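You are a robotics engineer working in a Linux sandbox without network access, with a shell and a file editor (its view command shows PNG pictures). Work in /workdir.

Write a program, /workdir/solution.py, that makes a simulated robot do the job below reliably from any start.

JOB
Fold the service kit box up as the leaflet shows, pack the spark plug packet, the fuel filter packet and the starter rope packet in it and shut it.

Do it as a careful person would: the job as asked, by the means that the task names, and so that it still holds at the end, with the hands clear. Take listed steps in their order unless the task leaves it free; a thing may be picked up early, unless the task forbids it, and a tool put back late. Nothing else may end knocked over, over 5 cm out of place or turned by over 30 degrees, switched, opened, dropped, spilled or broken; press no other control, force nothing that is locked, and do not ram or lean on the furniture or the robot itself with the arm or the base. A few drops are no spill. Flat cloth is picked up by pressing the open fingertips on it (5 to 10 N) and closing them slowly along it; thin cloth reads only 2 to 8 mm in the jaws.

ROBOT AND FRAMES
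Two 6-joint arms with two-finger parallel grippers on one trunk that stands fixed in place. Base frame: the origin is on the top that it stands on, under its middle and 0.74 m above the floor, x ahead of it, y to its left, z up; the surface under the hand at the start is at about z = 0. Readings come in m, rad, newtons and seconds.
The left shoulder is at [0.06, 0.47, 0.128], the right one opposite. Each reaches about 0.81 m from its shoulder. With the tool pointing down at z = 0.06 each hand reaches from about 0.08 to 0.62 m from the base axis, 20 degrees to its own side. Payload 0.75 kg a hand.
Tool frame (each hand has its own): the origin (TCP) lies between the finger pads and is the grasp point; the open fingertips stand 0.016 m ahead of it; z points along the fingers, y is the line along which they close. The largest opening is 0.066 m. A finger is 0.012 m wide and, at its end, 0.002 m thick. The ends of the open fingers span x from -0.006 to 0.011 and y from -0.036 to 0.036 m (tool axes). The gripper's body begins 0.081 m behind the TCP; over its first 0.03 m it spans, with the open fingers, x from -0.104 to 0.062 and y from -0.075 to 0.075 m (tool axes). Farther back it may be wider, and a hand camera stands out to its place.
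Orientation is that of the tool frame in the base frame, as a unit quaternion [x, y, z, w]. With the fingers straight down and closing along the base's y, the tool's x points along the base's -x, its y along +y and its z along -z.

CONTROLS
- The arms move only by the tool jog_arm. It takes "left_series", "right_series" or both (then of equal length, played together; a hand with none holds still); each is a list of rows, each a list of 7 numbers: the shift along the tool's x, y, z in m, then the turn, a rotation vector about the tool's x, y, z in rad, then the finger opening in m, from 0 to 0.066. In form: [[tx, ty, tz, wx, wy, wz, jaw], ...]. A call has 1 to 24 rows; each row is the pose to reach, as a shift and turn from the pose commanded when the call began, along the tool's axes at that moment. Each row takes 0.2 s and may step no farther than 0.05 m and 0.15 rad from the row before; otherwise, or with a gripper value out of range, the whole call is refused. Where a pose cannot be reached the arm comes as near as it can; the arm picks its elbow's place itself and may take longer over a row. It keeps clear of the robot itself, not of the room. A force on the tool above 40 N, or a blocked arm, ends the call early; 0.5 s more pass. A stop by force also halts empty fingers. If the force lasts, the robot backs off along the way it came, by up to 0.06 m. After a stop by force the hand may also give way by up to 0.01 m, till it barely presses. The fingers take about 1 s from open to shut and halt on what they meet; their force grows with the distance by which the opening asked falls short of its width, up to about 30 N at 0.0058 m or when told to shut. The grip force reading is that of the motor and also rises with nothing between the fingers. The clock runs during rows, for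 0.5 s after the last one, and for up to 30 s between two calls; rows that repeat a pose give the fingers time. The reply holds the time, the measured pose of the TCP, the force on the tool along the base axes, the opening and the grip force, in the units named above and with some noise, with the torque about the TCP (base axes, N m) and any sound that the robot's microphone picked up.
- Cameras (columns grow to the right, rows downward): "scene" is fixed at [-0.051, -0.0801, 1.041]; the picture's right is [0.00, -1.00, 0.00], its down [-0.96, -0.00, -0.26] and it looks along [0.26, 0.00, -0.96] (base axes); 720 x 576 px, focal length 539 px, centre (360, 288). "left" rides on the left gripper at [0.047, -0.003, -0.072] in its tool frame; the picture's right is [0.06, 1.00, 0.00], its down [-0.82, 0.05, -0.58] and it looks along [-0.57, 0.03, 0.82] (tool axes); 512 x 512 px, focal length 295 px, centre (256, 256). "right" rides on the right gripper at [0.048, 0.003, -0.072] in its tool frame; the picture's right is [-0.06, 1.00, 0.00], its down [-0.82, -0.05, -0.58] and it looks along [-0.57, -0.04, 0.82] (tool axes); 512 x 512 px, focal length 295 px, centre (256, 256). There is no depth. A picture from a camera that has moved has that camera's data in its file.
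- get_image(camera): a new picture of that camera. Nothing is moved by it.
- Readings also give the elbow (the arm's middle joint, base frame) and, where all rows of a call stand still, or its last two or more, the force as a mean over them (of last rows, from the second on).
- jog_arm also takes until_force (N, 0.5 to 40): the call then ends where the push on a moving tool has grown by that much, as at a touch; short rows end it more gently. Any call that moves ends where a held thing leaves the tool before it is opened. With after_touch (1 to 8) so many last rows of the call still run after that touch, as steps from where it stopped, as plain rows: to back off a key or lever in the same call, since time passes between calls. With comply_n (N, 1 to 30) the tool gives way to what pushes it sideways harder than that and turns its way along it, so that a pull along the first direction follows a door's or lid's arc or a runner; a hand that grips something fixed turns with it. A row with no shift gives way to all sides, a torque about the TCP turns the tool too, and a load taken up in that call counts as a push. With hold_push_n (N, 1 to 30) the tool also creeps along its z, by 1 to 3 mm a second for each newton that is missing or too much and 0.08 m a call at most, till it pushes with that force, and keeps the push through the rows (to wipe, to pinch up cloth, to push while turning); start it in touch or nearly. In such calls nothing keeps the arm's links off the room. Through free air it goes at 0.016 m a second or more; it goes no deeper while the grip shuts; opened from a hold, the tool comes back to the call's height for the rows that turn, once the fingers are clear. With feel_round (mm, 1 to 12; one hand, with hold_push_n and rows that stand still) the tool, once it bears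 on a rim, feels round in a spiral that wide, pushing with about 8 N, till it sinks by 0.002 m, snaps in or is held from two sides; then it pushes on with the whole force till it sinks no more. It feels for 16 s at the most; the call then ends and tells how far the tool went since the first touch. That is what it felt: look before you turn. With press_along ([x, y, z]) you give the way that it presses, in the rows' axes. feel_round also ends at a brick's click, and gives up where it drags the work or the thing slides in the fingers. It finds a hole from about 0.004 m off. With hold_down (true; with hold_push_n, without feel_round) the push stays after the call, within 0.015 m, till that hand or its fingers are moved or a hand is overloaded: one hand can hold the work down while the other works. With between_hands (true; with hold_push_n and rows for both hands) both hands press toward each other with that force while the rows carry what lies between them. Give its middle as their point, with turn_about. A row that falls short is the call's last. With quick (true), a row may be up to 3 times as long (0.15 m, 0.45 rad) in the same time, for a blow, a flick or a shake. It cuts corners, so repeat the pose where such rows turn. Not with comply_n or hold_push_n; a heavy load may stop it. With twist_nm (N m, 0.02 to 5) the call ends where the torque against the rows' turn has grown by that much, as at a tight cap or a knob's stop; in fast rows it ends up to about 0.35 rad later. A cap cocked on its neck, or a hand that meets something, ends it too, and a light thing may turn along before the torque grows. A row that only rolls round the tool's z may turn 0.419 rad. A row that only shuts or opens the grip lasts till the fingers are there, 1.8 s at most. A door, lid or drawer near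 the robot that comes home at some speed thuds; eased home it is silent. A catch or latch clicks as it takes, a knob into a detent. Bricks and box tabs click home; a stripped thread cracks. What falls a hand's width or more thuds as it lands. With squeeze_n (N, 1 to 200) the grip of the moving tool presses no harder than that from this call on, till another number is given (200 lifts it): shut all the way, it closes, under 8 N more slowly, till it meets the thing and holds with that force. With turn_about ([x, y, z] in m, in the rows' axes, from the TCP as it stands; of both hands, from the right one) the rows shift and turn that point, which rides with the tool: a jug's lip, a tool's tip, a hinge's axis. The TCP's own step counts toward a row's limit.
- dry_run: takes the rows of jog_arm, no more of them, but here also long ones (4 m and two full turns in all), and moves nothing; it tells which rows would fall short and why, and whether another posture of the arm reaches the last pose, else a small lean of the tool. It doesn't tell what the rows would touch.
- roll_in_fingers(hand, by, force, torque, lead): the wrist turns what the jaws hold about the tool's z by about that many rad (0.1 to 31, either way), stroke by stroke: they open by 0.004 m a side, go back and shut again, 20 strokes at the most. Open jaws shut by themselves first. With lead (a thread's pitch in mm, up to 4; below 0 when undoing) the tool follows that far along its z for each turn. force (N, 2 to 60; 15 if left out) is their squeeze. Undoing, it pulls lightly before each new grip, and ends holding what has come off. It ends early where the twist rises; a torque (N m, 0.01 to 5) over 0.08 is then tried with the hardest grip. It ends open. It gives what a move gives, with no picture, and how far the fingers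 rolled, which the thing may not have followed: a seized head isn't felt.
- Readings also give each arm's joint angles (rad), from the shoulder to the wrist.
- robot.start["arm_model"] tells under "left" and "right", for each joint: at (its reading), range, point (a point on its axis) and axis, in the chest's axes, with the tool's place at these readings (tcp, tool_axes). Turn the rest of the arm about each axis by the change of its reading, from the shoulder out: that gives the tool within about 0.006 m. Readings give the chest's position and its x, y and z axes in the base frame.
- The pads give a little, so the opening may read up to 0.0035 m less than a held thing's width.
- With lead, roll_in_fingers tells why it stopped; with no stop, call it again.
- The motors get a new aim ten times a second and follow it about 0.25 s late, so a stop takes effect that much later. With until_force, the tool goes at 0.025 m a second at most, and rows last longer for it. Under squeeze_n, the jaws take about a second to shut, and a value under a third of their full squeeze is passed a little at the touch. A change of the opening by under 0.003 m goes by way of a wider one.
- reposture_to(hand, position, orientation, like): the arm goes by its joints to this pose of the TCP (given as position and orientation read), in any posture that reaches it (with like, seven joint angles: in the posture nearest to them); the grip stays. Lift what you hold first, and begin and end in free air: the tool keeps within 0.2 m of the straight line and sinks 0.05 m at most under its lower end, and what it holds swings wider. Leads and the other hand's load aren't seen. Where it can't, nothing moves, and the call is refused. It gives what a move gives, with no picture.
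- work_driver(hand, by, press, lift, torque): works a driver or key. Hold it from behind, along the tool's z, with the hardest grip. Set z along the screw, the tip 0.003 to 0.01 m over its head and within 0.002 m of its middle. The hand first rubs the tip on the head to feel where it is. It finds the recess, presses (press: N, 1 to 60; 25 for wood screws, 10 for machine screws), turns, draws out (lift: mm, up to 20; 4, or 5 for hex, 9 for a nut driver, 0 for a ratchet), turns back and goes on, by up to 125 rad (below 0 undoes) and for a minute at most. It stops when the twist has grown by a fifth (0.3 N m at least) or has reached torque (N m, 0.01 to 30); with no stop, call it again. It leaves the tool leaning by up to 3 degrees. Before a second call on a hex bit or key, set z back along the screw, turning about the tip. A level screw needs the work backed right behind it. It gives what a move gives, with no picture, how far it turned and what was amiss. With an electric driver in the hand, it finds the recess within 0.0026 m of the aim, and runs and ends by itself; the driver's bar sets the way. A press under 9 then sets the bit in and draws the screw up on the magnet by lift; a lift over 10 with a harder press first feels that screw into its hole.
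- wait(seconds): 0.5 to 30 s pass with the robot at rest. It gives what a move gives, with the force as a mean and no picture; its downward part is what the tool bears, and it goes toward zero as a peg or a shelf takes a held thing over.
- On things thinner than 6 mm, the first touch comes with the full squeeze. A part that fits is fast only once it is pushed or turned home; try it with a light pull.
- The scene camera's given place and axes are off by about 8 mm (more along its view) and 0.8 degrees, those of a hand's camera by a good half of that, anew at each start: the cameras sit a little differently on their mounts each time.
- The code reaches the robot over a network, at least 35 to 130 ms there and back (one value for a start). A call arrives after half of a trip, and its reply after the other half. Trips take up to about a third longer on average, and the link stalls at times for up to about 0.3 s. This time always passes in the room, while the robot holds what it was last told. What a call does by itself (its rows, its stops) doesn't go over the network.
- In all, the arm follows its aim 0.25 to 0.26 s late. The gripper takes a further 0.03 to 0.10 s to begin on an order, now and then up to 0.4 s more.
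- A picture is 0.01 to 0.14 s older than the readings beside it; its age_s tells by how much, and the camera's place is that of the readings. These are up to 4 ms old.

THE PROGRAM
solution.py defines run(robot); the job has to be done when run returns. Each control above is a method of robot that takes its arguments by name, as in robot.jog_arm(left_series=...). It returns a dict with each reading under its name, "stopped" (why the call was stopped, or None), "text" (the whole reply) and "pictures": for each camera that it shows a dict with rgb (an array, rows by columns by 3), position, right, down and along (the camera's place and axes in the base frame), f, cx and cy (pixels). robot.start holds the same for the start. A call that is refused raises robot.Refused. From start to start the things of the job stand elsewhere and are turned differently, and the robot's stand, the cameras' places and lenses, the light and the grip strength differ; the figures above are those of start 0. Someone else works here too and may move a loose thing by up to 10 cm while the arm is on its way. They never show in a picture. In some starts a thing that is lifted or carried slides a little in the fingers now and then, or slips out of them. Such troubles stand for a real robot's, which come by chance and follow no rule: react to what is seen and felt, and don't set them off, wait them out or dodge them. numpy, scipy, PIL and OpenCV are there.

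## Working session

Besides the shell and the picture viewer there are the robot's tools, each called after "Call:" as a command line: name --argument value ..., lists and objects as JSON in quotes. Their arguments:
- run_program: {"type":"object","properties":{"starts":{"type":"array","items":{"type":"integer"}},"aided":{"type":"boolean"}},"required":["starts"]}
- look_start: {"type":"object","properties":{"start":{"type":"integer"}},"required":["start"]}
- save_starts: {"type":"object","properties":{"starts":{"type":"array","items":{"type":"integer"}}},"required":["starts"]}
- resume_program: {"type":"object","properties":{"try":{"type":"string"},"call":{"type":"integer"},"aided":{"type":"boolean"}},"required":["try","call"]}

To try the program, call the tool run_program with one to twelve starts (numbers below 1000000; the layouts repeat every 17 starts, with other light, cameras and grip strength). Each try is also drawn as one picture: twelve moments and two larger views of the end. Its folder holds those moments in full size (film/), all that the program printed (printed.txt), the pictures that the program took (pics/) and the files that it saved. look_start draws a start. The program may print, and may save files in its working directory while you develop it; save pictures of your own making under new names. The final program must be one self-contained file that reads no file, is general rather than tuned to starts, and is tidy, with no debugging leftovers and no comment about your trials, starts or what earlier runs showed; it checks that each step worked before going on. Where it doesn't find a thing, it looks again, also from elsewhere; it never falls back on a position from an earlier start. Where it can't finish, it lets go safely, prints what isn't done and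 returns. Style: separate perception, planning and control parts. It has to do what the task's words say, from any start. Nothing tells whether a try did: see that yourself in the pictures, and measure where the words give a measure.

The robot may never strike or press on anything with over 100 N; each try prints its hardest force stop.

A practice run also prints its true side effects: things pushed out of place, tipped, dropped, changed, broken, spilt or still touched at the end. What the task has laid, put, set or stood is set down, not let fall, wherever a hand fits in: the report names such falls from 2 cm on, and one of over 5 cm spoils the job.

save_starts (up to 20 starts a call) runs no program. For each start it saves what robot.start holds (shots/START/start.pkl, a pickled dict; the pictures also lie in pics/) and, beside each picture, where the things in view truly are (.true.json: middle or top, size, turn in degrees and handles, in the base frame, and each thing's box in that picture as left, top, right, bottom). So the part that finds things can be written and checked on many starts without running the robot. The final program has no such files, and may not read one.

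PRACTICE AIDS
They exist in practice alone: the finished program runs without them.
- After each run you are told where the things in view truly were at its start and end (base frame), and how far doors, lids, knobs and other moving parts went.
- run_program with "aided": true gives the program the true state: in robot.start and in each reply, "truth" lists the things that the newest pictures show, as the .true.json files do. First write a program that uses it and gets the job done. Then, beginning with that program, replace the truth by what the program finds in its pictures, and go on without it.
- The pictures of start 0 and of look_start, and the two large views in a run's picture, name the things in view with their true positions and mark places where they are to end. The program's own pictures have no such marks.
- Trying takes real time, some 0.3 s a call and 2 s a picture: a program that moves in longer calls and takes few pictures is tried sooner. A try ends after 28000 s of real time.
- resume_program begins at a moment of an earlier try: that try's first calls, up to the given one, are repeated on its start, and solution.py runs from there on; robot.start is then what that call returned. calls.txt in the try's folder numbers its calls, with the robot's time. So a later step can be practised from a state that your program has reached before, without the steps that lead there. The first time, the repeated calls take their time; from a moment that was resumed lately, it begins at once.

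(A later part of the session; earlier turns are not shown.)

```bash
cd /workdir; sed -n 355,428p src/10_geometry.py; sed -n 1,95p src/30_strokes.py
```

```text
    return (((a[:, 1] > y) != (b[:, 1] > y)) & (x < crossing)).sum(-1) % 2 == 1


def along_segments(segments, spacing):
    """Evenly spread points on line segments, with the direction of the segment at each."""
    points, directions = [], []
    for a, b in segments:
        n = max(1, int(np.linalg.norm(b - a) / spacing))
        points.append(a + np.outer(np.arange(1, n + 1) / (n + 1), b - a))
        directions.append(np.tile(unit(b - a), (n, 1)))
    return np.vstack(points), np.vstack(directions)


def lifted(points, z):
    return np.concatenate([points, np.full(np.shape(points)[:-1] + (1,), z)], -1)


def _face_points(outline, spacing):
    low, high = outline.min(0), outline.max(0)
    counts = np.maximum(np.round((high - low) / spacing), 1).astype(int)
    grid = np.stack(np.meshgrid(*[(np.arange(n) + 0.5) / n for n in counts]), -1).reshape(-1, 2)
    points = low + grid * (high - low)
    return points[inside_outline(outline, points)]


FACE_POINTS = {name: _face_points(panel.outline, 0.012) for name, panel in PANELS.items()}
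RIM_POINTS = {name: np.vstack([panel.outline, along_segments(zip(panel.outline, np.roll(panel.outline, -1, 0)), 0.012)[0]])
              for name, panel in PANELS.items()}


def carton_balls(angles, names=PANELS, table=np.eye(4)):
    """Small balls all over those parts of the named panels that stand above the table."""
    poses = panel_poses(angles)
    points = np.vstack([np.zeros((0, 3))] + [transform(poses[name], lifted(np.vstack([RIM_POINTS[name], FACE_POINTS[name]]), CARD / 2))
                                             for name in names])
    return balls_of(transform(table, points[points[:, 2] > 2 * CARD]), CARD / 2)


def carton_rim(angles):
    poses = panel_poses(angles)
    return np.vstack([transform(poses[name], lifted(RIM_POINTS[name], CARD / 2)) for name in PANELS])


# A crease is a spring up to its elastic range. Beyond, it folds under a steady moment and keeps part of the fold.
CREASE_MOMENT, CREASE_RANGE, CREASE_SET = 1.8, 14.5 * DEG, 0.585      # the moment in N m per m of crease


def rest_after(fold):
    return max(0.0, CREASE_SET * (fold - CREASE_RANGE))


def crease_moment(name, angle, rest):
    length, farthest = np.ptp(PANELS[name].outline @ HINGE_AXES[name][:2]), CREASE_RANGE + max(rest, 0) / CREASE_SET
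    return CREASE_MOMENT * length * np.clip((angle - rest) / (farthest - rest), -1, 1)


# ---- other things --------------------------------------------------------------------

PACKETS = {"starter rope": (0.056, 0.046, 0.018), "fuel filter": (0.046, 0.030, 0.020), "spark plug": (0.075, 0.022, 0.020)}
LEAFLET, LEAFLET_LEAN = (0.420, 0.193, 0.265), 0.153      # a board on a foot; its top leans so far back along its own y

Packet = namedtuple("Packet", "place size doubt")      # the size as it lies, height last; how far off the place may be


def cuboid_corners(size):
    return np.array(list(itertools.product((-0.5, 0.5), (-0.5, 0.5), (0, 1)))) * size


def packet_balls(packet, frame=np.eye(4)):
    length, width, height = packet.size
    grid = itertools.product(*[np.linspace(-1, 1, int(side / 0.01) + 1) * (side / 2 - 0.007) for side in (length, width)])
    return balls_of(transform(frame @ table_pose(*packet.place), lifted(np.array(list(grid)), height - 0.007)), 0.008)


# ======================================================================================
# Planning: strokes, the tool paths that fold the carton (all in the carton's frame)
# ======================================================================================

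Stroke = namedtuple("Stroke", "legs cost")       # legs: {name: waypoints}, in the order of play
Hold = namedtuple("Hold", "pose cost margin")     # how the other hand presses the carton down meanwhile, with shut fingers
# shapes: the fold angles on the way, last the angles at rest
Step = namedtuple("Step", "kind panel strokes holds shapes touched")

TILTS = ((0, 0), (18, 0.1), (-18, 0.1), (33, 0.25), (-33, 0.25))      # sideways tilt of the tool in degrees, and its cost
FRONT = ("front wall", "wall top", "inner wall")
SIDES = {"left": -1, "right": 1}


def placed(T, waypoints):
    return [Waypoint(T @ point.pose, point.jaw, T[:3, :3] @ point.force) for point in waypoints]


def leaning(inward, lean, roll, tilt):
    """Tool axes that close along inward, lean back from it and tilt to the side; roll says which finger is inside."""
    return tool_axes(rotation(inward * tilt) @ (inward * np.sin(lean) - EZ * np.cos(lean)), roll * inward)


def tip_drop(axes):
    """How far the lowest corner of a fingertip lies under the middle of its inner edge."""
    return 0.005 * abs(axes[2, 0]) + 0.002 * abs(axes[2, 1])


def front_angles(wall, rolled):
    """Fold angles from those, in degrees, of the front wall and of the two creases above it together."""
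    return {"front wall": wall * DEG, **folded("inner wall", rolled * DEG)}


def at_rest(angles, folds):
    return {**angles, **{name: max(angles[name], rest_after(fold)) for name, fold in folds.items()}}


def folding_force(angles, folds, point):
    """The force at point that holds the creases at these folds."""
    levers, moments = [], []
    for name, fold in folds.items():
        T = panel_pose({**angles, **folds}, name)
        levers.append(np.cross(T[:3, :3] @ HINGE_AXES[name], point - transform(T, PANELS[name].hinge)))
        ears = np.interp(fold, [132 * DEG, 150 * DEG], [0, 0.2]) * name.endswith("side")      # they bear on the floor
        moments.append(crease_moment(name, fold, angles[name]) + ears)
    return np.linalg.lstsq(np.array(levers), np.array(moments), rcond=0.25)[0]


def lift_stroke(name, hinge, length, end, lean, roll):
    """Lift a panel off the table by friction: the outer fingertip is pushed against its edge and rises."""
    out, jaw = PANELS[name].outward, min(0.0055 / np.sin(lean), 0.062)
    axes = leaning(-out, lean, roll, 0)

    def at(radius, angle=0.0, height=0.0, push=0.0, down=0.0):
        spoke = out * np.cos(angle) + EZ * np.sin(angle)
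        point = hinge * [1, 1, 0] + radius * spoke + (height + tip_drop(axes)) * EZ
        force = np.cross(HINGE_AXES[name], spoke) * crease_moment(name, angle, 0) / length - push * spoke - down * EZ
        return Waypoint(tool_at(point, axes, fingertip(-roll, jaw)), jaw, force)

    clear, touching, push = length + 0.004, length - 0.002, max(13, 2.0 * crease_moment(name, end, 0) / length)
    return {"hover": [at(length + 0.012, height=0.035)._replace(jaw=JAW_OPEN)],
            "reach": [at(length + 0.008, height=0.006), at(clear), at(clear, down=4), at(clear, push=4, down=3),
                      at(touching, push=5, down=4), at(touching, push=push, down=3)],
            "work": [at(touching, angle, push=push) for angle in np.r_[np.array([1, 2.5, 4, 6]) * DEG, np.arange(8 * DEG, end, 2.5 * DEG)]],
            "leave": [at(length + 0.012, 0.8 * end), at(length + 0.012, 0.8 * end, 0.03)]}


def behind(angles, folds, name, edge, depth, lean):
    """Where a leaning fingertip is that bears on a panel's outer face, that deep below the point edge."""
    overhang = max(0.0, np.pi / 2 - lean - sum(folds.values()))
    point = edge - depth * (PANELS[name].outward * np.cos(overhang) + EZ * np.sin(overhang))
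    point = transform(panel_pose({**angles, **folds}, name), point)
    return np.r_[point[:2], max(point[2], 0.003)]


def fold_stroke(angles, name, edge, schedule, lean, roll, tilt):
    """Fold a lifted panel through the schedule of folds, with the outer finger behind the point edge."""
    out, narrow = PANELS[name].outward, 0.03
    axes = leaning(-out, lean, roll, tilt)

    def tip(folds):
        # near the wall top and drifting away from it, the finger bends the lower of its creases
        depths = (0.011, 0.029, 0.024) if name == "inner wall" else (0.011,) * 3
        return behind(angles, folds, name, edge, np.interp(sum(folds.values()) / DEG, (60, 112, 185), depths), lean)

    def at(point, jaw, force=NO_FORCE):
        return Waypoint(tool_at(point + (tip_drop(axes) - 0.001) * EZ, axes, fingertip(-roll, jaw)), jaw, force)

    first, last = tip({part: angles[part] for part in schedule[0]}), tip(schedule[-1])
    fold = [at(tip(folds), np.interp(sum(folds.values()), [50 * DEG, 100 * DEG], [JAW_OPEN, narrow]),
               folding_force(angles, folds, tip(folds))) for folds in schedule]
    sums = np.array([sum(folds.values()) for folds in schedule])
    back = [at(tip(schedule[k]), narrow) for k in range(len(sums))[::-2] if 0.56 * sums[-1] < sums[k] <= sums[k:].min()]
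    clear = np.r_[first[:2], max(last[2] + 0.03, 0.075)]
    return {"hover": [at(first + 0.02 * out + 0.045 * EZ, JAW_OPEN)],
```

```bash
cd /workdir; sed -n 330,393p src/30_strokes.py; cat src/40_planner.py
```

```text
    return found


def grasps(size):
    """Tool poses that take a packet, in its own frame, each with the width between the pads and a cost."""
    poses, widths, costs = [], [], []
    for closing, width, extra in ((EY, size[1], 0), (EX, size[0], 0.25))[:1 + (size[0] < 0.058)]:
        for roll, lean, (skew, cost) in itertools.product((1, -1), (0, 16, -16, 32, -32, 46, -46), ((0, 0), (14, 0.3), (-14, 0.3))):
            axes = rotation(skew * DEG * EZ) @ leaning(closing, 0, roll, lean * DEG)
            poses.append(tool_at([0, 0, 0.004 + tip_drop(axes) - 0.007 * axes[2, 2]], axes, TIP - 0.007 * EZ))
            widths.append(width)
            costs.append(extra + cost + abs(lean) / 150)
    return np.array(poses), np.array(widths), np.array(costs)


def slots(name):
    """Poses for a packet in the carton, and their costs: side by side, and clear of the front, where the flap swings in."""
    best = {"starter rope": -0.006, "fuel filter": 0.048, "spark plug": -0.056}[name]
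    places = np.array([(x, 0.005, yaw) for x in (best, best - 0.006, best + 0.006, -0.056, -0.028, 0, 0.028, 0.056) for yaw in (np.pi / 2, -np.pi / 2)])
    return pose(CARD * EZ) @ table_pose(*places.T), np.minimum(10 * np.abs(places[:, 0] - best), 0.5)


def in_carton(packet):
    """Whether a packet, placed in the carton's frame, lies on the floor and out of the way of the wings and the flap."""
    x, y, _ = transform(table_pose(*packet.place), cuboid_corners(packet.size)).T
    return np.abs(x).max() < 0.084 and y.min() > -0.044 and y.max() < 0.058


def next_moves(angles, tries, latched):
    """The steps, as maker and panel, of which any may come next; none once the carton is ready to be packed.
    tries counts the steps made so far, and latched tells that the front's tabs are home."""
    degrees = {name: fold_of(angles, name) / DEG for name in PANELS}
    front_ears, back_ears = ([side + end for side in SIDES] for end in (" front ear", " back ear"))

    def creasing(names, good, bearable):
        return [(lift_step if degrees[name] < 5 else fold_step, name) for name in names
                if degrees[name] < (good if tries[fold_step, name] < 3 else bearable)]

    def turning_in(names, good, bearable):
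        return [(ear_step, name) for name in names if degrees[name] < (good if tries[ear_step, name] < 2 + 2 * latched else bearable)]

    wall, rolled = degrees["front wall"], degrees["inner wall"]
    if is_rolled(angles):
        if not latched and tries[latch_step, "inner wall"] < 3:
            return [(latch_step, "inner wall")]
        return (turning_in(back_ears, 83, 77) + creasing([side + " wing" for side in SIDES], 86, 80) + creasing(["flap"], 40, 30)
                or [(raise_step, "back wall")] * bool(degrees["back wall"] < 25))
    sides = [side + " side" for side in SIDES if max(degrees[side + " front ear"], degrees[side + " back ear"]) < 40]
    return (creasing(sides, 83, 74) or turning_in(front_ears + back_ears, 76 if wall < 20 else 60, 60)
            or [(lift_step if wall + rolled < 5 else fold_step if min(wall, rolled) < 25 else roll_step, "inner wall")])


def scans_after(step):
    """The panels to measure after a step, parents first, each with the range in which its fold may lie."""
    ranges = {step.panel: (-50 if step.panel.endswith("ear") else -3, 100 if step.panel in ("back wall", "lid") else 115)}
    if step.panel == "inner wall":
        ranges = {"front wall": (-3, 97), "wall top": (0, 99), "inner wall": (-3, 125)}
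    if step.kind == "shut":
        ranges = {"back wall": (20, 96), "lid": (-3, 100), "flap": (20, 110)}
    if step.kind == "fold" and step.panel.endswith("side"):
        ranges.update({ear: (-60, 25) for ear in sorted(family(step.panel) - {step.panel})})
    return {name: np.array(limits) * DEG for name, limits in ranges.items()}


# ======================================================================================
# Planning: who does a stroke from where, and how the arms and the carton get there
# ======================================================================================


class Room:
    """What stands on the table besides the carton."""

    # upright cylinders (x, y, radius, height): the camera mast, and each arm's column and foot plate
    MAST = [(0, 0, 0.048, 0.04), (-0.005, 0, 0.033, 1.0)]
    BASES = [(0.06, y, r, h) for y in (-0.47, 0.47) for r, h in ((0.075, 0.17), (0.115, 0.025))]

    def __init__(self):
        self.leaflet, self.trinkets, self.packets = None, [], {}

    def clearance(self, balls, bases=True):
        """Least gap between each group of balls (..., n, 4) and all that must stay untouched."""
        x, y, z, radius = np.moveaxis(balls, -1, 0)
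        gaps = np.ones(x.shape)
        for cx, cy, r, height in self.MAST + self.BASES * bases + [(*place, 0.025, 0.025) for place in self.trinkets]:
            gaps = np.minimum(gaps, np.maximum(np.hypot(x - cx, y - cy) - r, z - height))
        for packet in self.packets.values():
            beyond = np.abs(transform(inverse(table_pose(*packet.place)), balls[..., :3])) - np.array(packet.size) * [0.5, 0.5, 1]
            gaps = np.minimum(gaps, beyond.max(-1))
        if self.leaflet is None:
            return (gaps - radius).min(-1)
        (width, depth, height), local = LEAFLET, transform(inverse(table_pose(*self.leaflet)), balls[..., :3])
        face = np.maximum((z * LEAFLET_LEAN - (local[..., 1] + depth / 2) * height) / np.hypot(LEAFLET_LEAN, height),
                          np.maximum(z - height, local[..., 1] - depth / 2))
        end = np.abs(local[..., 0]) - width / 2
        gaps = np.minimum(gaps, np.where((face > 0) & (end > 0), np.hypot(face, end), np.maximum(face, end)))
        return (gaps - radius).min(-1)


Keys = namedtuple("Keys", "poses jaws forces stages held")


def key_poses(legs, last):
    """A few waypoints that stand for a whole stroke, each with the number of the carton's shape at that moment
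    and whether the other hand is holding then."""
    keys, held = [], True
    for name, leg in legs.items():
        if name == "back":      # retraces the work
            continue
        stages = np.linspace(*{"work": (0, last - 1), "tuck": (last, last), "home": (last, last), "leave": (last, last)}.get(name, (0, 0)), len(leg))
        for point, stage in zip(leg, stages):
            move = point.pose - keys[-1][0] if keys else np.ones((4, 4))
            if (point is leg[-1] or np.linalg.norm(move[:3, 3]) > 0.028 or np.abs(move[:3, :3]).max() > 0.45
                    or np.linalg.norm(point.force - keys[-1][2]) > 7):
                keys.append((*point, round(stage), held))
    return Keys(*(np.array(column) for column in zip(*keys)))


def as_commanded(balls, forces):
    """A working gripper's balls (keys, n, 4), and the same about as they lie towards the holding one in the
    commanded poses, which is where the robot checks them."""
    shift = forces * [0.0018, 0.0018, 0.0008] + 0.025 * EZ
    return np.concatenate([balls, balls + lifted(shift, 0.0)[:, None]]).reshape(-1, 4)


def gap_between_arms(hand, joints, jaws, forces, holder):
    """Least gap between a working arm and the holding arm with the joint angles holder, as they are and as commanded."""
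    other = OTHER[hand]
    gaps = [gap_between(arm_balls(hand, joints, jaws), arm_balls(other, holder, 0.0)).min() + 0.005]
    for q, jaw, force in zip(joints, jaws, forces):
        gaps.append(gap_between(arm_balls(hand, q + joint_yield(hand, q, force), jaw),
                                arm_balls(other, holder + joint_yield(other, holder, bracing(force)), 0.0)))
    return min(gaps) - 0.005


Stance = namedtuple("Stance", "score hand stroke hold")
HOVER = 0.04


class Choices:
    """A step's strokes and holds, rated as far as that does not depend on where the carton lies.
    Ratings are 1 with all the wanted margins and 0 where something touches or a joint is at its limit."""

    def __init__(self, step):
        self.step = step
        shapes = [carton_balls(shape) for shape in step.shapes]
        card = np.vstack(shapes[:-1])
        card = card[np.unique(np.round(card[:, :3] / 0.006), axis=0, return_index=True)[1]]
        bystanders = carton_balls(step.shapes[0], set(PANELS) - step.touched)
        self.keys = [key_poses(stroke.legs, len(shapes) - 1) for stroke in step.strokes]
        swept = [gripper_balls(keys.poses, keys.jaws) for keys in self.keys]
        self.stroke_costs = np.array([stroke.cost for stroke in step.strokes])
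        self.stroke_ratings = np.array([min(self.off_table(path).min(), gap_between(path[:, ABOVE_TIPS], bystanders).min() + 0.004,
                                            *(gap_between(balls[ABOVE_FINGERS], shapes[stage]) for balls, stage in zip(path, keys.stages)))
                                        for path, keys in zip(swept, self.keys)]) / 0.008
        holds, costs, margins = (np.array(column) for column in zip(*step.holds))
        balls = gripper_balls(holds, np.zeros(len(holds)))
        ratings = np.minimum(self.off_table(balls), gap_between(balls[:, ABOVE_TIPS], card) - margins) / 0.008
        keep = ratings >= min(0.3, ratings.max())
        self.holds, self.hold_costs, self.hold_ratings = holds[keep], costs[keep], ratings[keep]
        self.pair_ratings = np.array([np.minimum(gap_between(balls[keep], as_commanded(path[keys.held], keys.forces[keys.held])) / 0.02,
                                                 self._steadiness(keys)) for path, keys in zip(swept, self.keys)])

    def _steadiness(self, keys):
        """Rating of each hold by the moment with which the stroke would spin the carton about it."""
        levers = (keys.poses @ np.r_[TIP, 1])[:, None, :3] - (self.holds @ np.r_[TIP, 1])[:, :3]
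        return (0.95 - np.abs(np.cross(levers, keys.forces[:, None])[keys.held, :, 2]).max(0)) / 0.55

    @staticmethod
    def off_table(balls):
        return (balls[..., ABOVE_FINGERS, 2] - balls[..., ABOVE_FINGERS, 3]).min(-1) - CARD


class Planner:
    PARKED = {hand: tool_at([0.25, 0.47 * s, 0.19], tool_axes(-EZ, EY)) for hand, s in (("left", 1), ("right", -1))}
    GRID = np.arange(0.06, 0.421, 0.02), np.arange(-0.32, 0.141, 0.02), np.arange(-180, 180, 10) * DEG
    JOINT_STEP = np.array([0.07, 0.07, 0.08, 0.11, 0.11, 0.13])
    VIEWS = [pointing_down(bearing, lean, roll) for lean, bearings in ((0, (0, 30, 60)), (20, range(0, 360, 60)), (36, range(0, 360, 45)),
                                                                       (50, range(0, 360, 30))) for bearing in bearings for roll in range(4)]

    def __init__(self, room, estimator):
        self.room, self.estimator = room, estimator
        self.places = np.stack(np.meshgrid(*self.GRID, indexing="ij"), -1).reshape(-1, 3)

    def reach(self, hand, poses, jaws, forces=None):
        """Rating of each path of tool poses (..., n, 4, 4) by joint limits, by the forces to exert and by the room."""
        q = solve_joints(hand, poses)
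        ratings = joint_margin(q - self.estimator.offsets(hand)).min(-1) / 0.2
        if q.shape[-2] > 1:
            ratings[np.abs(np.diff(q, axis=-2)).max((-1, -2)) > 2.5] = -1
        # with the elbow nearly straight or nearly shut, the joints' friction reads as so much force that little is left to work with
        ratings = np.minimum(ratings, np.interp(q[..., 2] - ELBOW_SET, np.array([10, 55, 125, 155]) * DEG, [0, 1, 1, 0]).min(-1))
        good = ratings > 0
        if good.any() and forces is not None and forces.any():
            ratings[good] = np.minimum(ratings[good], (42 - push_reading(hand, q[good], forces[good]).max(-1)) / 10)
        if good.any():
            balls = arm_balls(hand, q[good], np.broadcast_to(jaws, q.shape[:-1])[good])
            ratings[good] = np.minimum(ratings[good], self.room.clearance(balls).min(-1) / 0.02)
        return np.minimum(ratings, 1)

    def _scores(self, choices, cartons, hand):
        """Scores by carton pose, stroke and hold, with this hand doing the stroke."""
        strokes = np.stack([self.reach(hand, cartons[:, None] @ keys.poses, keys.jaws, keys.forces @ np.swapaxes(cartons[:, :3, :3], 1, 2))
                            if rating > 0 else -np.ones(len(cartons)) for keys, rating in zip(choices.keys, choices.stroke_ratings)], 1)
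        strokes = np.minimum(strokes, choices.stroke_ratings)
        holds, useful = -np.ones((len(cartons), len(choices.holds))), strokes.max(1) > 0
        holds[useful] = self.reach(OTHER[hand], (cartons[useful, None] @ choices.holds)[:, :, None], 0.0)
        ratings = np.minimum(np.minimum(strokes[:, :, None], choices.pair_ratings), np.minimum(holds, choices.hold_ratings)[:, None])
        return ratings - choices.stroke_costs[:, None] - choices.hold_costs

    def survey(self, choices, places):
        """The best score of a step at each of these places of the carton, before the arms are checked against each other."""
        if not len(places):
            return np.zeros(0)
        parts = np.array_split(table_pose(*places.T), 1 + len(places) // 25)
        return np.concatenate([np.max([self._scores(choices, part, hand).max((1, 2)) for hand in HANDS], 0) for part in parts])

    def stance(self, choices, carton, held=None, failures=0):
        """The best hand, stroke and hold for a step; held is the hand and hold already in place, which is liked.
        After failures, others that are nearly as good get their turn."""
        best, card = Stance(-1, None, None, None), carton_balls(choices.step.shapes[0], table=carton)
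        for hand in HANDS:
            scores = self._scores(choices, carton[None], hand)[0]
            scores += 0.15 * min(failures, 2) * np.random.default_rng(failures).uniform(-1, 1, (len(scores), 1)) * (scores > 0.2)
            if held and held[0] == OTHER[hand]:
                scores[:, np.abs(choices.holds - held[1]).max((1, 2)) < 1e-6] += 0.1
            for index in np.argsort(-scores, axis=None)[:200]:
                i, j = np.unravel_index(index, scores.shape)
                if scores[i, j] <= max(best.score, 0):
                    break
                poses, jaws, forces = (part[choices.keys[i].held] for part in choices.keys[i][:3])
                holder = solve_joints(OTHER[hand], carton @ choices.holds[j])
                gap = gap_between_arms(hand, solve_joints(hand, carton @ poses), jaws, forces @ carton[:3, :3].T, holder)
                score = min(scores[i, j], gap / 0.02)
                if score > max(best.score, 0) and self._way_in(hand, carton @ poses[0], np.vstack([arm_balls(OTHER[hand], holder, 0.0), card])):
                    best = Stance(score, hand, choices.step.strokes[i], choices.holds[j])
        return best

    def _way_in(self, hand, T, obstacles):
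        ends = solve_joints(hand, np.array([self.PARKED[hand], T]))
        return self.transit(hand, *ends, [JAW_OPEN], obstacles, patience=0) is not None

    # ---- sliding the carton ----

    def carton_clearance(self, angles, places):
        """Gap between the carton and the room at each place; flat card may lie under an arm's foot plate."""
        rim = carton_rim(angles)
        rim = rim[np.unique(np.round(rim / [0.03, 0.03, 1]), axis=0, return_index=True)[1]]
        standing, gaps = rim[:, 2] > 2 * CARD, []
        for part in np.array_split(table_pose(*places.T), 1 + len(places) // 1000):
            balls = balls_of(rim @ np.swapaxes(part[:, :3, :3], 1, 2) + part[:, None, :3, 3], 0.006)
            gap = self.room.clearance(balls, bases=False)
            gaps.append(np.minimum(gap, self.room.clearance(balls[:, standing])) if standing.any() else gap)
        return np.concatenate(gaps)

    @staticmethod
    def effort(move):
        return np.linalg.norm(move * [1, 1, 0.2], axis=-1)

    def slides(self, angles, start):
        """Cost of sliding the carton from start to each of self.places, their clearances, and each one's predecessor."""
        shape, gaps = tuple(len(axis) for axis in self.GRID), self.carton_clearance(angles, self.places)
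        toll = 1 + np.clip((0.03 - gaps) / 0.015, 0, None) ** 2 + 300 * (gaps < -0.008)
        index, spacing = np.arange(len(gaps)).reshape(shape), np.array([axis[1] - axis[0] for axis in self.GRID])
        padded, links = np.pad(np.pad(index, [(0, 0), (0, 0), (1, 1)], "wrap"), [(1, 1), (1, 1), (0, 0)], constant_values=-1), []
        for move in itertools.product((-1, 0, 1), repeat=3):
            neighbour = padded[tuple(slice(1 + d, 1 + d + n) for d, n in zip(move, shape))]
            a, b = index[neighbour >= 0], neighbour[neighbour >= 0]
            links.append((self.effort(spacing * move) * (toll[a] + toll[b]) / 2, a, b))
        away = self.effort(self.moves(start, self.places))
        near = np.argsort(away)[:10]
        links.append(((away[near] + 1e-4) * toll[near], np.full(len(near), len(gaps)), near))
        costs, a, b = (np.concatenate(part) for part in zip(*links))
        costs, before = csgraph.dijkstra(csr_matrix((costs, (a, b)), (len(gaps) + 1,) * 2), indices=len(gaps), return_predecessors=True)
        return costs[:-1], gaps, before[:-1]

    @staticmethod
    def moves(start, places):
        moves = places - start
        moves[..., 2] = wrap(moves[..., 2])
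        return moves

    def route(self, angles, start, goal):
        """Places in small steps along which the carton slides from start to the place numbered goal."""
        before, chain = self.slides(angles, start)[2], [goal]
        while before[chain[-1]] < len(before):
            chain.append(before[chain[-1]])
        chain = np.vstack([start, self.places[chain[::-1]]])
        chain[:, 2] = np.unwrap(chain[:, 2])
        gaps, route, i = self.carton_clearance(angles, chain), [chain[:1]], 0
        while i < len(chain) - 1:
            for j in range(len(chain) - 1, i, -1):
                line = np.linspace(chain[i], chain[j], 2 + int(self.effort(chain[j] - chain[i]) / 0.012))[1:]
                if j == i + 1 or self.carton_clearance(angles, line).min() > min(gaps[i:j + 1].min() - 0.002, 0.025):
                    break
            route.append(line)
            i = j
        return np.vstack(route)

    def best_place(self, angles, start, groups, shunned, enough):
        """The place from which the most of the coming work can be done. groups yields the tasks in the order in which
        they are due, each task a list of Choices; gives the place's number, or None if none allows a task of the first group."""
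        costs, gaps, _ = self.slides(angles, start)
        usable = (gaps > 0.008) & (costs < 8)
        for place in shunned:
            usable &= self.effort(self.moves(place, self.places)) > 0.035
        candidates = np.flatnonzero(usable)
        draw = np.random.default_rng(len(shunned)).random(len(candidates))
        candidates = candidates[np.argsort(draw * (0.5 + costs[candidates]))[:420]]
        values = -0.9 * np.sqrt(costs[candidates]) + np.minimum(gaps[candidates], 0.04) * 10
        running, first = np.ones(len(candidates), bool), None
        for group in groups:
            places, done = self.places[candidates[running]], []
            for task in group:
                scores = np.ones(len(places))
                for choices in task:
                    alive = scores > enough
                    scores[alive] = np.minimum(scores[alive], self.survey(choices, places[alive]))
                done.append(scores > enough)
                values[running] += np.where(done[-1], 0.7 * scores if first else 2 * np.minimum(scores, 0.9), 0)
            if not first:
                first, values[~np.any(done, 0)] = group, -np.inf
            running[running] = np.all(done, 0)
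            if not running.any():
                break
            running &= values >= np.sort(values)[-60:][0]
        for k in np.argsort(-values)[:12]:
            if np.isfinite(values[k]) and any(self.stance(task[0], table_pose(*self.places[candidates[k]])).score > enough for task in first):
                return candidates[k]
        return None

    def slide_grip(self, angles, route):
        """The hand and handle that take the carton farthest along the route, and the number of its places that they cover."""
        cartons, card, best = table_pose(*route.T), carton_balls(angles), (0, None, None, 0)
        for handle in handles(angles):
            poses = np.array([handle.hover.pose, handle.grip.pose])
            if gap_between(gripper_balls(poses, [handle.grip.jaw] * 2)[:, ABOVE_FINGERS], card).min() < 0.005:
                continue
            for hand in HANDS:
                ratings = np.minimum.accumulate(self.reach(hand, cartons[:, None] @ poses, handle.hover.jaw))
                jumps = np.abs(np.diff(solve_joints(hand, cartons @ poses[1]), axis=0)).max(1) > 1
                count = int(((ratings > 0.2) & (np.r_[0, np.cumsum(jumps)] == 0)).sum())
                value = (count - 1) * (1 + ratings[count - 1] - handle.cost)
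                if count > 1 and value > best[0]:
                    best = value, hand, handle, count
        return best[1:]

    # ---- carrying packets ----

    def _grasp_ratings(self, hand, places, poses, jaws, obstacles):
        """Ratings by pose of the packet and by grasp."""
        tools = places[:, None] @ poses
        ratings = self.reach(hand, np.stack([withdrawn(tools, 0.07), tools, raised(tools, 0.07)], -3), jaws[:, None])
        for k in np.flatnonzero(ratings.max(1) > 0):
            good, near = ratings[k] > 0, obstacles[np.linalg.norm(obstacles[:, :3] - places[k, :3, 3], axis=1) < 0.25]
            balls = gripper_balls(np.stack([tools[k, good], raised(tools[k, good], 0.03)]), np.tile(jaws[good], (2, 1)))
            gaps = np.minimum(gap_between(balls, near).min(0) + 0.004, Choices.off_table(balls[0]))
            ratings[k, good] = np.minimum(ratings[k, good], gaps / 0.01)
        return ratings

    def carry(self, packet, goals, costs, obstacles):
        """The hand, grasp, width and goal with which to carry a packet to one of the goals, or else to a spot from which
        another grasp can; None if there is no way."""
        poses, widths, extra = grasps(packet.size)

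        def rated(places, opening):
            ratings = np.array([self._grasp_ratings(hand, places, poses, np.minimum(widths + opening, JAW_OPEN), obstacles) for hand in HANDS])
            return np.where(ratings > 0.15, ratings - extra, -9)

        def free(places):
            balls = np.array([packet_balls(packet._replace(place=np.zeros(3)), T) for T in places])
            return np.minimum(self.room.clearance(balls), gap_between(balls, obstacles))

        taking = rated(table_pose(*packet.place)[None], 0.02)
        setting = rated(goals, 0.008) - costs[:, None] - 9 * (free(goals) < 0.002)[:, None]
        scores = np.minimum(taking, setting)
        if scores.max() < -1:
            goals = table_pose(*np.array(list(itertools.product(np.arange(0.14, 0.5, 0.08), np.arange(-0.3, 0.4, 0.08), np.arange(8) * np.pi / 4))).T)
            goals = goals[free(goals) > 0.04]
            there = rated(goals, 0.02)
            scores = np.minimum(np.minimum(taking, there), np.minimum(there, setting.max(1, keepdims=True)).max((0, 2))[:, None])
        hand, goal, grasp = np.unravel_index(scores.argmax(), scores.shape)
        return (HANDS[hand], poses[grasp], widths[grasp], goals[goal]) if scores.max() > -1 else None

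    # ---- free moves ----

    def viewpoints(self, hand, point, distance, obstacles):
        """Tool poses that point at point from that far, and what it costs to take them."""
        poses = np.array([pose(point - distance * axes[:, 2], axes) for axes in self.VIEWS])
        gaps = gap_between(arm_balls(hand, solve_joints(hand, poses), JAW_OPEN), obstacles)
        ratings = np.minimum(self.reach(hand, poses[:, None], JAW_OPEN), gaps / 0.03)
        return poses[ratings > 0.45], (2 - ratings + poses[:, 2, 2])[ratings > 0.45]

    def transit(self, hand, start, goal, jaws, obstacles, load=0.0, patience=200):
        """Joint rows from start to goal that keep clear of the room, the table and the obstacles (balls); None if there are none.
        load is the radius of what the hand carries."""
        def above(q, height):
            T = raised(forward(hand, q), height)
            T[:2, 3] += 0.3 * height * unit(SHOULDER[hand][:2] - T[:2, 3])
            up = solve_joints(hand, T)
            up[5] = q[5] + wrap(up[5] - q[5])
            return np.clip(up, JOINT_LOW + 0.1, JOINT_HIGH - 0.1) if height else q

        def rated(corners):
            rows = np.vstack([np.linspace(a, b, 2 + int(np.max(np.abs(b - a) / self.JOINT_STEP)))[1:]
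                              for a, b in zip(corners, corners[1:]) if b is not a])
            balls = arm_balls(hand, np.vstack([start, (np.vstack([start, rows[:-1]]) + rows) / 2, rows]), max(jaws))
            gaps = (balls[..., 2] - balls[..., 3]).min(1)
            balls[:, 2:4, 3] += load
            gaps = np.minimum(gaps, np.minimum(self.room.clearance(balls), gap_between(balls, obstacles)))
            blocked = gaps.min() < min(0.006, gaps[0] - 0.002, gaps[-1] - 0.002)
            return np.inf if blocked else len(rows) + 30 * (np.clip(1 - gaps / 0.028, 0, 1) ** 2).sum(), rows

        heights = (0, 0.05, 0.11, 0.2)
        tries = [rated([start, above(start, a), above(goal, b), goal]) for a, b in itertools.product(heights, heights) if abs(a - b) < 0.12]
        draw, parked = np.random.default_rng(0), solve_joints(hand, self.PARKED[hand])
        while len(tries) < patience and (min(cost for cost, _ in tries) == np.inf or 13 < len(tries) < 40):
            ends = [above(q, draw.choice(heights[:3])) for q in (start, goal)]
            via = draw.dirichlet([1, 1, 1]) @ [*ends, parked] + draw.normal(0, 0.2, 6)
            tries.append(rated([start, ends[0], above(via, 0.01 + 0.2 * draw.random()), ends[1], goal]))
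        cost, rows = min(tries, key=lambda found: found[0])
        return rows if cost < np.inf else None
```

```bash
cd /workdir; cat src/50_servo.py; sed -n 1,250p src/60_job.py
```

```text
# ======================================================================================
# Control: the arms
# ======================================================================================


class Trouble(Exception):
    """A step did not work."""


class NoWay(Trouble):
    """A free move was not made, for want of room."""


class Moved(Trouble):
    """The carton is not where the step was planned for."""


class Stuck(Exception):
    """Trying again is of no use."""


class Arm:
    """One arm's latest readings, its last command, and a learnt model of how it trails commands."""

    def __init__(self, hand):
        self.hand = hand
        self.command, self.jaw_command = None, JAW_OPEN
        self.exact = False              # whether the command is known, not guessed
        self.heading = np.zeros(6)
        self.aim = None                 # the last waypoint that was asked for
        # per joint: lag by friction (rad) and sag per unit of gravity torque (rad per N m)
        self.trail = np.array([[2.4, 0], [17.5, -3.6], [7, -1.9], [2, -20], [3, -16], [4, 0]]) / 1000
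        self.trail_spread = np.array([np.diag([a, b]) ** 2.0 for a, b in
                                      np.array([[1, 0], [3, 0.5], [2, 0.5], [1, 8], [1, 6], [1.5, 0]]) / 1000])

    def read(self, reply):
        self.read_pose = pose(reply[self.hand + "_position"],
                              Rotation.from_quat(reply[self.hand + "_orientation"]).as_matrix())
        self.read_joints = np.delete(reply[self.hand + "_joint angles"], 2)
        self.jaw = reply[self.hand + "_grip_width"]
        self.force = np.array(reply[self.hand + "_contact_force"])

    def lead(self, joints, heading):
        """How far the command must lie beyond joints for the arm to get there."""
        return self.trail[:, 0] * heading + self.trail[:, 1] * gravity_torque(self.hand, joints)

    def learn(self, moving):
        """Refine the trailing model, or else the guess at the command, from where the joints that were moving have come to rest."""
        lag = solve_joints(self.hand, self.command) - self.read_joints
        if not self.exact:
            self.command = forward(self.hand, self.read_joints + np.where(moving, self.lead(self.read_joints, self.heading), lag))
            return
        for j, terms in enumerate(np.column_stack([self.heading, gravity_torque(self.hand, self.read_joints)])):
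            if moving[j]:
                gain = self.trail_spread[j] @ terms / (terms @ self.trail_spread[j] @ terms + 0.002 ** 2)
                self.trail[j] += gain * np.clip(lag[j] - terms @ self.trail[j], -0.006, 0.006)
                self.trail_spread[j] -= np.outer(gain, terms @ self.trail_spread[j])


class Servo:
    """Moves the true tool poses along given paths, allowing for joint offsets, friction and sag."""

    ROWS = 24
    SAFE_READING = 34       # N; the robot stops at 40

    def __init__(self, robot, estimator):
        self.robot, self.estimator = robot, estimator
        self.arms = {hand: Arm(hand) for hand in HANDS}
        self.clicks = 0
        self.carrying = False       # otherwise it is no harm when card slides out of the fingers
        self._read(robot.start)
        for hand in HANDS:
            self.guess_command(hand)

    def _read(self, reply):
        self.reply = reply
        self.clicks += str(reply.get("heard")).count("click")
        for arm in self.arms.values():
            arm.read(reply)

    def guess_command(self, hand):
        """The command of an arm that was told to stay where it was, and has since sagged until friction held it."""
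        arm = self.arms[hand]
        sag = arm.lead(arm.read_joints, 0)
        lead = np.sign(sag) * np.maximum(np.abs(sag) - arm.trail[:, 0], 0)
        arm.command, arm.exact = forward(hand, arm.read_joints + lead), False

    def joints(self, hand):
        return solve_joints(hand, self.tool(hand))

    def tool(self, hand):
        arm = self.arms[hand]
        return self.estimator.corrected(hand, arm.read_joints, arm.read_pose)

    def view(self, camera, picture=None):
        picture = picture or self.robot.get_image(camera=camera)["pictures"][camera]
        if camera == "scene":
            return View(camera, picture)
        arm = self.arms[camera]
        return View(camera, picture, arm.read_joints, arm.read_pose)

    def wait(self, seconds):
        self._read(self.robot.wait(seconds=seconds))

    def synchronise(self, hand):
        """Rows count from the commanded pose, which a stop leaves unknown; naming a pose outright, in free air, mends that."""
        arm = self.arms[hand]
        if arm.exact:
            return
        self.guess_command(hand)
        T = raised(arm.command, 0.004)
        try:
            self._read(self.robot.reposture_to(hand=hand, position=T[:3, 3].tolist(), like=np.insert(arm.read_joints, 2, 0).tolist(),
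                                               orientation=Rotation.from_matrix(T[:3, :3]).as_quat().tolist()))
            arm.command, arm.exact = T, True
        except self.robot.Refused:
            pass

    def _targets(self, hand, path, onward):
        """Commanded poses, jaw openings and joint headings that make the arm pass through path."""
        arm, offsets, rows = self.arms[hand], self.estimator.offsets(hand), []
        before = anchor = solve_joints(hand, arm.aim.pose) - offsets if onward else arm.read_joints
        heading = arm.heading
        for joints, jaw, force in path:
            yielding, joints = joint_yield(hand, joints, force), joints - offsets
            change = joints - anchor
            moving = np.abs(change) > 0.0012
            heading, anchor = np.where(moving, np.sign(change), heading), np.where(moving, joints, anchor)
            if np.abs(joints - before).max() < 1e-5:
                heading = np.where(np.abs(yielding) > 0.002, np.sign(yielding), heading)
            if force.any():
                shares = np.linspace(1, 0.3, 15)
                readings = np.linalg.norm(np.outer(shares, force) + friction_force(hand, joints, heading), axis=1)
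                yielding = yielding * shares[np.argmin(np.maximum(readings, self.SAFE_READING))]
            rows.append((forward(hand, joints + arm.lead(joints, heading) + yielding), jaw, heading, np.abs(change) > 0.004))
            before = joints
        return rows

    def _play(self, targets, options):
        """Send the targets, cut into rows of allowed length, in as few calls as may be."""
        commands, rows = {hand: self.arms[hand].command for hand in targets}, []
        for k in range(max(map(len, targets.values()))):
            due = {hand: path[min(k, len(path) - 1)] for hand, path in targets.items()}
            steps = np.array([pose_step(commands[hand], due[hand][0]) for hand in due])
            parts = int((np.linalg.norm(steps.reshape(-1, 2, 3), axis=2) / [0.048, 0.145]).max()) + 1
            rows += [{hand: (blend(commands[hand], target[0], (i + 1) / parts), *target[1:3]) for hand, target in due.items()}
                     for i in range(parts)]
            commands = {hand: target[0] for hand, target in due.items()}
        while rows:
            batch, rows = rows[:self.ROWS], rows[self.ROWS:]
            self._read(self.robot.jog_arm(**options, **{
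                hand + "_series": [[*pose_step(self.arms[hand].command, row[hand][0]).tolist(), float(np.clip(row[hand][1], 0, JAW_OPEN))] for row in batch]
                for hand in targets}))
            for hand, row in batch[-1].items():
                self.arms[hand].command, self.arms[hand].jaw_command, self.arms[hand].heading = row
            stop = self.reply["stopped"] or next((key for key in self.reply if "out of reach" in key), None)
            if stop:
                for hand in targets:
                    self.guess_command(hand)
                if "left the tool" not in stop or self.carrying:
                    raise Trouble("the arm %s" % stop)
                rows = batch[min(int(re.search(r"row (\d+)", stop).group(1)), len(batch)) - 1:] + rows

    def follow(self, paths, free=False, onward=False, **options):
        """Play {hand: [(true joint angles, jaw, force to exert), ...]}, one entry a row; free says that nothing is touched."""
        targets = {hand: self._targets(hand, path, onward) for hand, path in paths.items()}
        for hand, path in paths.items():
            self.arms[hand].aim = Waypoint(forward(hand, path[-1][0]), *path[-1][1:])
        self._play(targets, options)
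        if free:
            for hand, rows in targets.items():
                self.arms[hand].learn(rows[-1][3])

    def straight(self, hand, waypoints, step=0.02, turn=0.1, start=None):
        """Rows along straight tool moves through waypoints."""
        last, path = start or Waypoint(self.tool(hand), self.arms[hand].jaw_command), []
        for point in waypoints:
            point = Waypoint(*point)
            point = point._replace(jaw=last.jaw if point.jaw is None else point.jaw)
            move = pose_step(last.pose, point.pose)
            n = max(1, int(np.ceil(max(np.linalg.norm(move[:3]) / step, np.linalg.norm(move[3:]) / turn,
                                       abs(point.jaw - last.jaw) / 0.012, np.linalg.norm(point.force - last.force) / 6))))
            path += [(solve_joints(hand, blend(last.pose, point.pose, t)), last.jaw + t * (point.jaw - last.jaw),
                      last.force + t * (point.force - last.force)) for t in np.arange(1, n + 1) / n]
            last = point
        return path

    def move(self, hand, waypoints, step=0.02, turn=0.1, free=False, onward=False, braced=False, **options):
        """onward goes on from the last waypoint, not from where the tool is; braced has the other hand, which is
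        pressing down, push against this one's sideways forces."""
        paths = {hand: self.straight(hand, waypoints, step, turn, self.arms[hand].aim if onward else None)}
        if braced:
            T, jaw, _ = self.arms[OTHER[hand]].aim
            paths[OTHER[hand]] = [(solve_joints(OTHER[hand], T), jaw, bracing(force)) for _, _, force in paths[hand]]
        self.follow(paths, free, onward, **options)

    def grip(self, hand, jaw, **options):
        arm = self.arms[hand]
        self._play({hand: [(arm.command, jaw, arm.heading)] * 2}, options)


# ======================================================================================
# Control: moving about and looking
# ======================================================================================


class Mover:
    """Moves the hands about the room."""

    def __init__(self, robot):
        self.estimator, self.room = Estimator(), Room()
        self.servo, self.planner = Servo(robot, self.estimator), Planner(self.room, self.estimator)
        self.held = None            # the hand that presses the carton down, and its pose on the carton
        self.packed = {}            # the packets in the carton, placed in its frame

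    @property
    def carton(self):
        return self.estimator.carton

    @property
    def place(self):
        return table_place(self.carton)

    @property
    def angles(self):
        return self.estimator.angles

    def holding(self, hand):
        return bool(self.held) and self.held[0] == hand

    def obstacles(self, arms=()):
        """Balls for the carton, what is in it, and these arms."""
        return np.vstack([carton_balls(self.angles, table=self.carton)] + [packet_balls(packet, self.carton) for packet in self.packed.values()]
                         + [arm_balls(hand, self.servo.joints(hand), self.servo.arms[hand].jaw) for hand in arms])

    def go(self, hand, point, load=0.0, may_park=True):
        """Take a hand through free air to a waypoint; the other hand makes room if it has to."""
        def way():
            return self.planner.transit(hand, self.servo.joints(hand), goal, (self.servo.arms[hand].jaw, point.jaw), self.obstacles([other]), load)

        goal, other = solve_joints(hand, point.pose), OTHER[hand]
        self.servo.synchronise(hand)
        may_park = may_park and not self.holding(other)
        if may_park and gap_between(arm_balls(hand, goal, JAW_OPEN), arm_balls(other, self.servo.joints(other), JAW_OPEN)) < 0.04:
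            self.park(other)
        rows = way()
        if rows is None and may_park:
            self.park(other)
            rows = way()
        if rows is None:
            raise NoWay("the %s hand has no free way" % hand)
        self.servo.follow({hand: [(q, point.jaw, NO_FORCE) for q in rows]}, free=not load)

    def park(self, hand):
        if self.holding(hand):
            self.let_go()
        if np.abs(self.servo.tool(hand) - Planner.PARKED[hand]).max() > 0.08:
            self.go(hand, Waypoint(Planner.PARKED[hand], JAW_OPEN), may_park=False)

    def play(self, hand, waypoints, step=0.01, **options):
        """Follow waypoints given in the carton's frame."""
        braced = self.holding(OTHER[hand]) and options.get("onward", False)
        self.servo.move(hand, placed(self.carton, waypoints), step, 0.14, braced=braced, **options)

    def let_go(self):
        if self.held:
            hand, self.held = self.held[0], None
            here = self.servo.tool(hand)
            self.servo.move(hand, [(here, None), (raised(here, 0.004), None), (withdrawn(raised(here, 0.004), HOVER), None)], 0.012)

    def back_off(self, hand):
        """Ease the fingers open and draw them out of whatever they are at."""
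        self.servo.carrying, jaw = False, min(self.servo.arms[hand].jaw + 0.014, JAW_OPEN)
        for distance, height in ((0.0, 0.0), (0.03, 0.005), (0.0, 0.045)):
            with contextlib.suppress(Trouble):
                self.servo.move(hand, [(withdrawn(raised(self.servo.tool(hand), height), distance), jaw)], 0.01, squeeze_n=200)


class Observer(Mover):
    """Keeps the estimates of the carton and the other things true to the pictures."""

    SURVEY = [(0.16, 0.34), (0.16, 0.08), (0.42, 0.46), (0.42, 0.16), (0.62, 0.2), (0.32, -0.1), (0.62, 0.45), (0.2, -0.3), (0.1, 0.12)]

    def __init__(self, robot):
        super().__init__(robot)
        self.views = {camera: self.servo.view(camera, picture) for camera, picture in robot.start["pictures"].items()}
        self.calibrated = False
        self.unknown = {}           # the panels whose folds are yet to be measured, and their ranges

    def see(self, camera):
        self.views[camera] = self.servo.view(camera)
        return self.views[camera]

    def look(self, camera):
        """Refine the carton's estimate by a new picture; tells whether the picture bears it out."""
        fit = self.estimator.fit_carton(self.see(camera), self.unknown)
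        if fit.good:
            self.estimator.accept(fit)
        self.note_packets(self.views[camera])
        return fit.good

    def look_at(self, point, distance, tried, hands=HANDS, panels=()):
        """Point a free hand's camera at point, otherwise than from the poses tried, and so that the folds of these panels
        show well; gives that hand."""
        options = []
        for hand, stretch in itertools.product(hands, (1, 1.5)):
            if self.holding(hand):
                continue
            poses, costs = self.planner.viewpoints(hand, point, distance * stretch, self.obstacles(self.held[:1] if self.held else ()))
            costs = costs + stretch + 0.25 * np.abs(solve_joints(hand, poses) - self.servo.joints(hand)).max(-1)
            for before in tried:
                costs += 2.5 * np.exp(-((poses - before) ** 2).sum((1, 2)) / 1.5)
            options += [(costs[k] - sum(np.log(self.estimator.sensitivity(self.views[hand], poses[k], name) + 100) for name in panels)
                         / max(len(panels), 1), hand, poses[k]) for k in np.argsort(costs)[:30]]
        for _, hand, T in sorted(options, key=lambda option: option[0])[:4]:
            with contextlib.suppress(NoWay):
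                self.go(hand, Waypoint(T, JAW_OPEN))
                tried.append(T)
                return hand
        if not self.held:
            raise Trouble("no hand can look there")
        self.let_go()
        return self.look_at(point, distance, tried, hands, panels)

    # ---- the carton ----

    def find_carton(self, spread=(0.13, 0.13, 50 * DEG)):
        """Seek the carton round about its last place, first from afar."""
        place, tried = self.place, []
        for attempt in range(6):
            camera = self.look_at(np.r_[place[:2], 0], 0.2, tried) if attempt else "scene"
            if self.look(camera):
                return
            fit = seek_carton(self.estimator, self.views[camera], place - spread, place + spread)
            if fit.good and fit.matched > 80:
                self.estimator.accept(fit)
                return
        raise Trouble("the carton is nowhere to be seen")

    def measure(self):
        """Find the unknown folds, which may lie anywhere in their ranges, by looking at them from several sides."""
        tried, sightings = [], []
        for attempt in range(7):
            middles = [transform(panel_pose(self.angles, name), lifted(PANELS[name].outline.mean(0), 0.0)) for name in self.unknown]
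            view = self.see(self.look_at(transform(self.carton, np.mean(middles, 0)), 0.14, tried, panels=self.unknown))
            rough = self.estimator.fit_carton(view, self.unknown)
            if rough.matched < 35 or rough.share < 0.35:
                self.estimator.loosen(0.008, 0.06)
                if attempt % 2:
                    with contextlib.suppress(Trouble):
                        self.find_carton()
                continue
            sightings.append((view, self.estimator.carton_eye(view, rough.state)))
            folds, clear = scan_folds(sightings, self.angles, self.unknown)
            self.estimator.expect_folds(folds, 0.06)
            if "inner wall" in folds and is_rolled(folds):
                self.estimator.expect_folds(ROLLED, 0.015)
            if len(sightings) >= (2 if clear else 4) and self.estimator.confirm([view for view, _ in sightings], self.unknown):
                self.unknown = {}
                return
        raise Trouble("the pictures do not show how the %s stands" % list(self.unknown)[0])

    # ---- the other things ----

    def note_packets(self, view):
        """Take over from a picture the packets that it shows better than before, or elsewhere; gives what it shows."""
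        found = find_packets(view, self.estimator.eye(view)) if self.calibrated and not self.servo.carrying else {}
        for name, packet in found.items():
            known = self.packet(name)
            if known is None or packet.doubt < ROUGH and (packet.doubt < known.doubt + 0.001
                                                          or np.linalg.norm((packet.place - known.place)[:2]) > 0.02 + 3 * packet.doubt):
                self.put_on_record(name, packet)
        return found

    def packet(self, name):
        """A packet as placed in the base frame, or None."""
        if name in self.packed:
            return self.packed[name]._replace(place=table_place(self.carton @ table_pose(*self.packed[name].place)))
        return self.room.packets.get(name)

    def put_on_record(self, name, packet):
        self.forget(name)
        local = table_place(inverse(self.carton) @ table_pose(*packet.place))
        if abs(local[0]) < HALF_WIDTH and abs(local[1]) < HALF_DEPTH and self.angles["inner wall"] > 60 * DEG:
            self.packed[name] = packet._replace(place=local)
        else:
            self.room.packets[name] = packet

    def forget(self, name):
        self.packed.pop(name, None)
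        self.room.packets.pop(name, None)

    def sight_packet(self, name):
        """Look at a packet from nearby, seeking it all over the table if need be."""
        spots, tried = [np.array(spot) for spot in self.SURVEY], []
        self.note_packets(self.see("scene"))
        for _ in range(len(spots) + 8):
            known = self.packet(name)
            if known is None and not spots:
                break
            with contextlib.suppress(Trouble):
                hand = self.look_at(np.r_[known.place[:2] if known else spots.pop(0), 0.01], 0.12 if known else 0.2, tried if known else [])
                seen = self.note_packets(self.see(hand)).get(name)
                if seen and seen.doubt < 0.008:
                    self.put_on_record(name, seen)
                    return
                if seen:
                    self.put_on_record(name, seen)
                elif known and len(tried) % 2 == 0:
                    self.forget(name)
                    spots.insert(0, known.place[:2])
        raise Trouble("the %s packet is nowhere to be seen" % name)

    # ---- at the start ----

    def get_bearings(self):
        """Find everything, and learn from the flat blank how the arms and cameras are out of true."""
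        views = list(self.views.values())
        for hand in HANDS:
            self.servo.synchronise(hand)
            self.servo.move(hand, [(Planner.PARKED[hand], JAW_OPEN)], 0.035, free=True)
        views.append(self.see("scene"))
        self.room.leaflet = find_leaflet(self.estimator, views)
        self.estimator.place_carton((0.22, -0.08, 0), 0.02, 0.1)
        self.find_carton((0.24, 0.34, np.pi))
        for hand in HANDS:
            views += self._calibrate(hand)
        self.calibrated = True
        self.room.leaflet = find_leaflet(self.estimator, views)
        for spot in self.SURVEY[:4]:
            with contextlib.suppress(Trouble):
                views.append(self.see(self.look_at(np.r_[spot, 0], 0.2, [])))
        trinkets = []
        for view in views[3:]:
            self.note_packets(view)
            trinkets += find_trinkets(view, self.estimator.eye(view))
        for name in PACKETS:
            if self.packet(name) is None:
                self.sight_packet(name)
        for place in trinkets[::-1]:
            if all(np.linalg.norm(place - other) > gap for other, gap in
                   [(self.packet("spark plug").place[:2], 0.06)] + [(other, 0.025) for other in self.room.trinkets]):
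                self.room.trinkets.append(place)

    def _calibrate(self, hand):
        views, tried, mounted = [], [], False
        spots = [transform(self.carton, [x, y, 0]) for x, y in ((-0.07, 0), (0.07, 0), (0, -0.08), (0, 0.13))]
        spots = sorted(spots, key=lambda spot: np.linalg.norm(spot - SHOULDER[hand]))
        for attempt in range(8):
            with contextlib.suppress(Trouble):
                view = self.see(self.look_at(spots[attempt % 2], (0.17, 0.12)[len(views) > 1], tried, [hand]))
```

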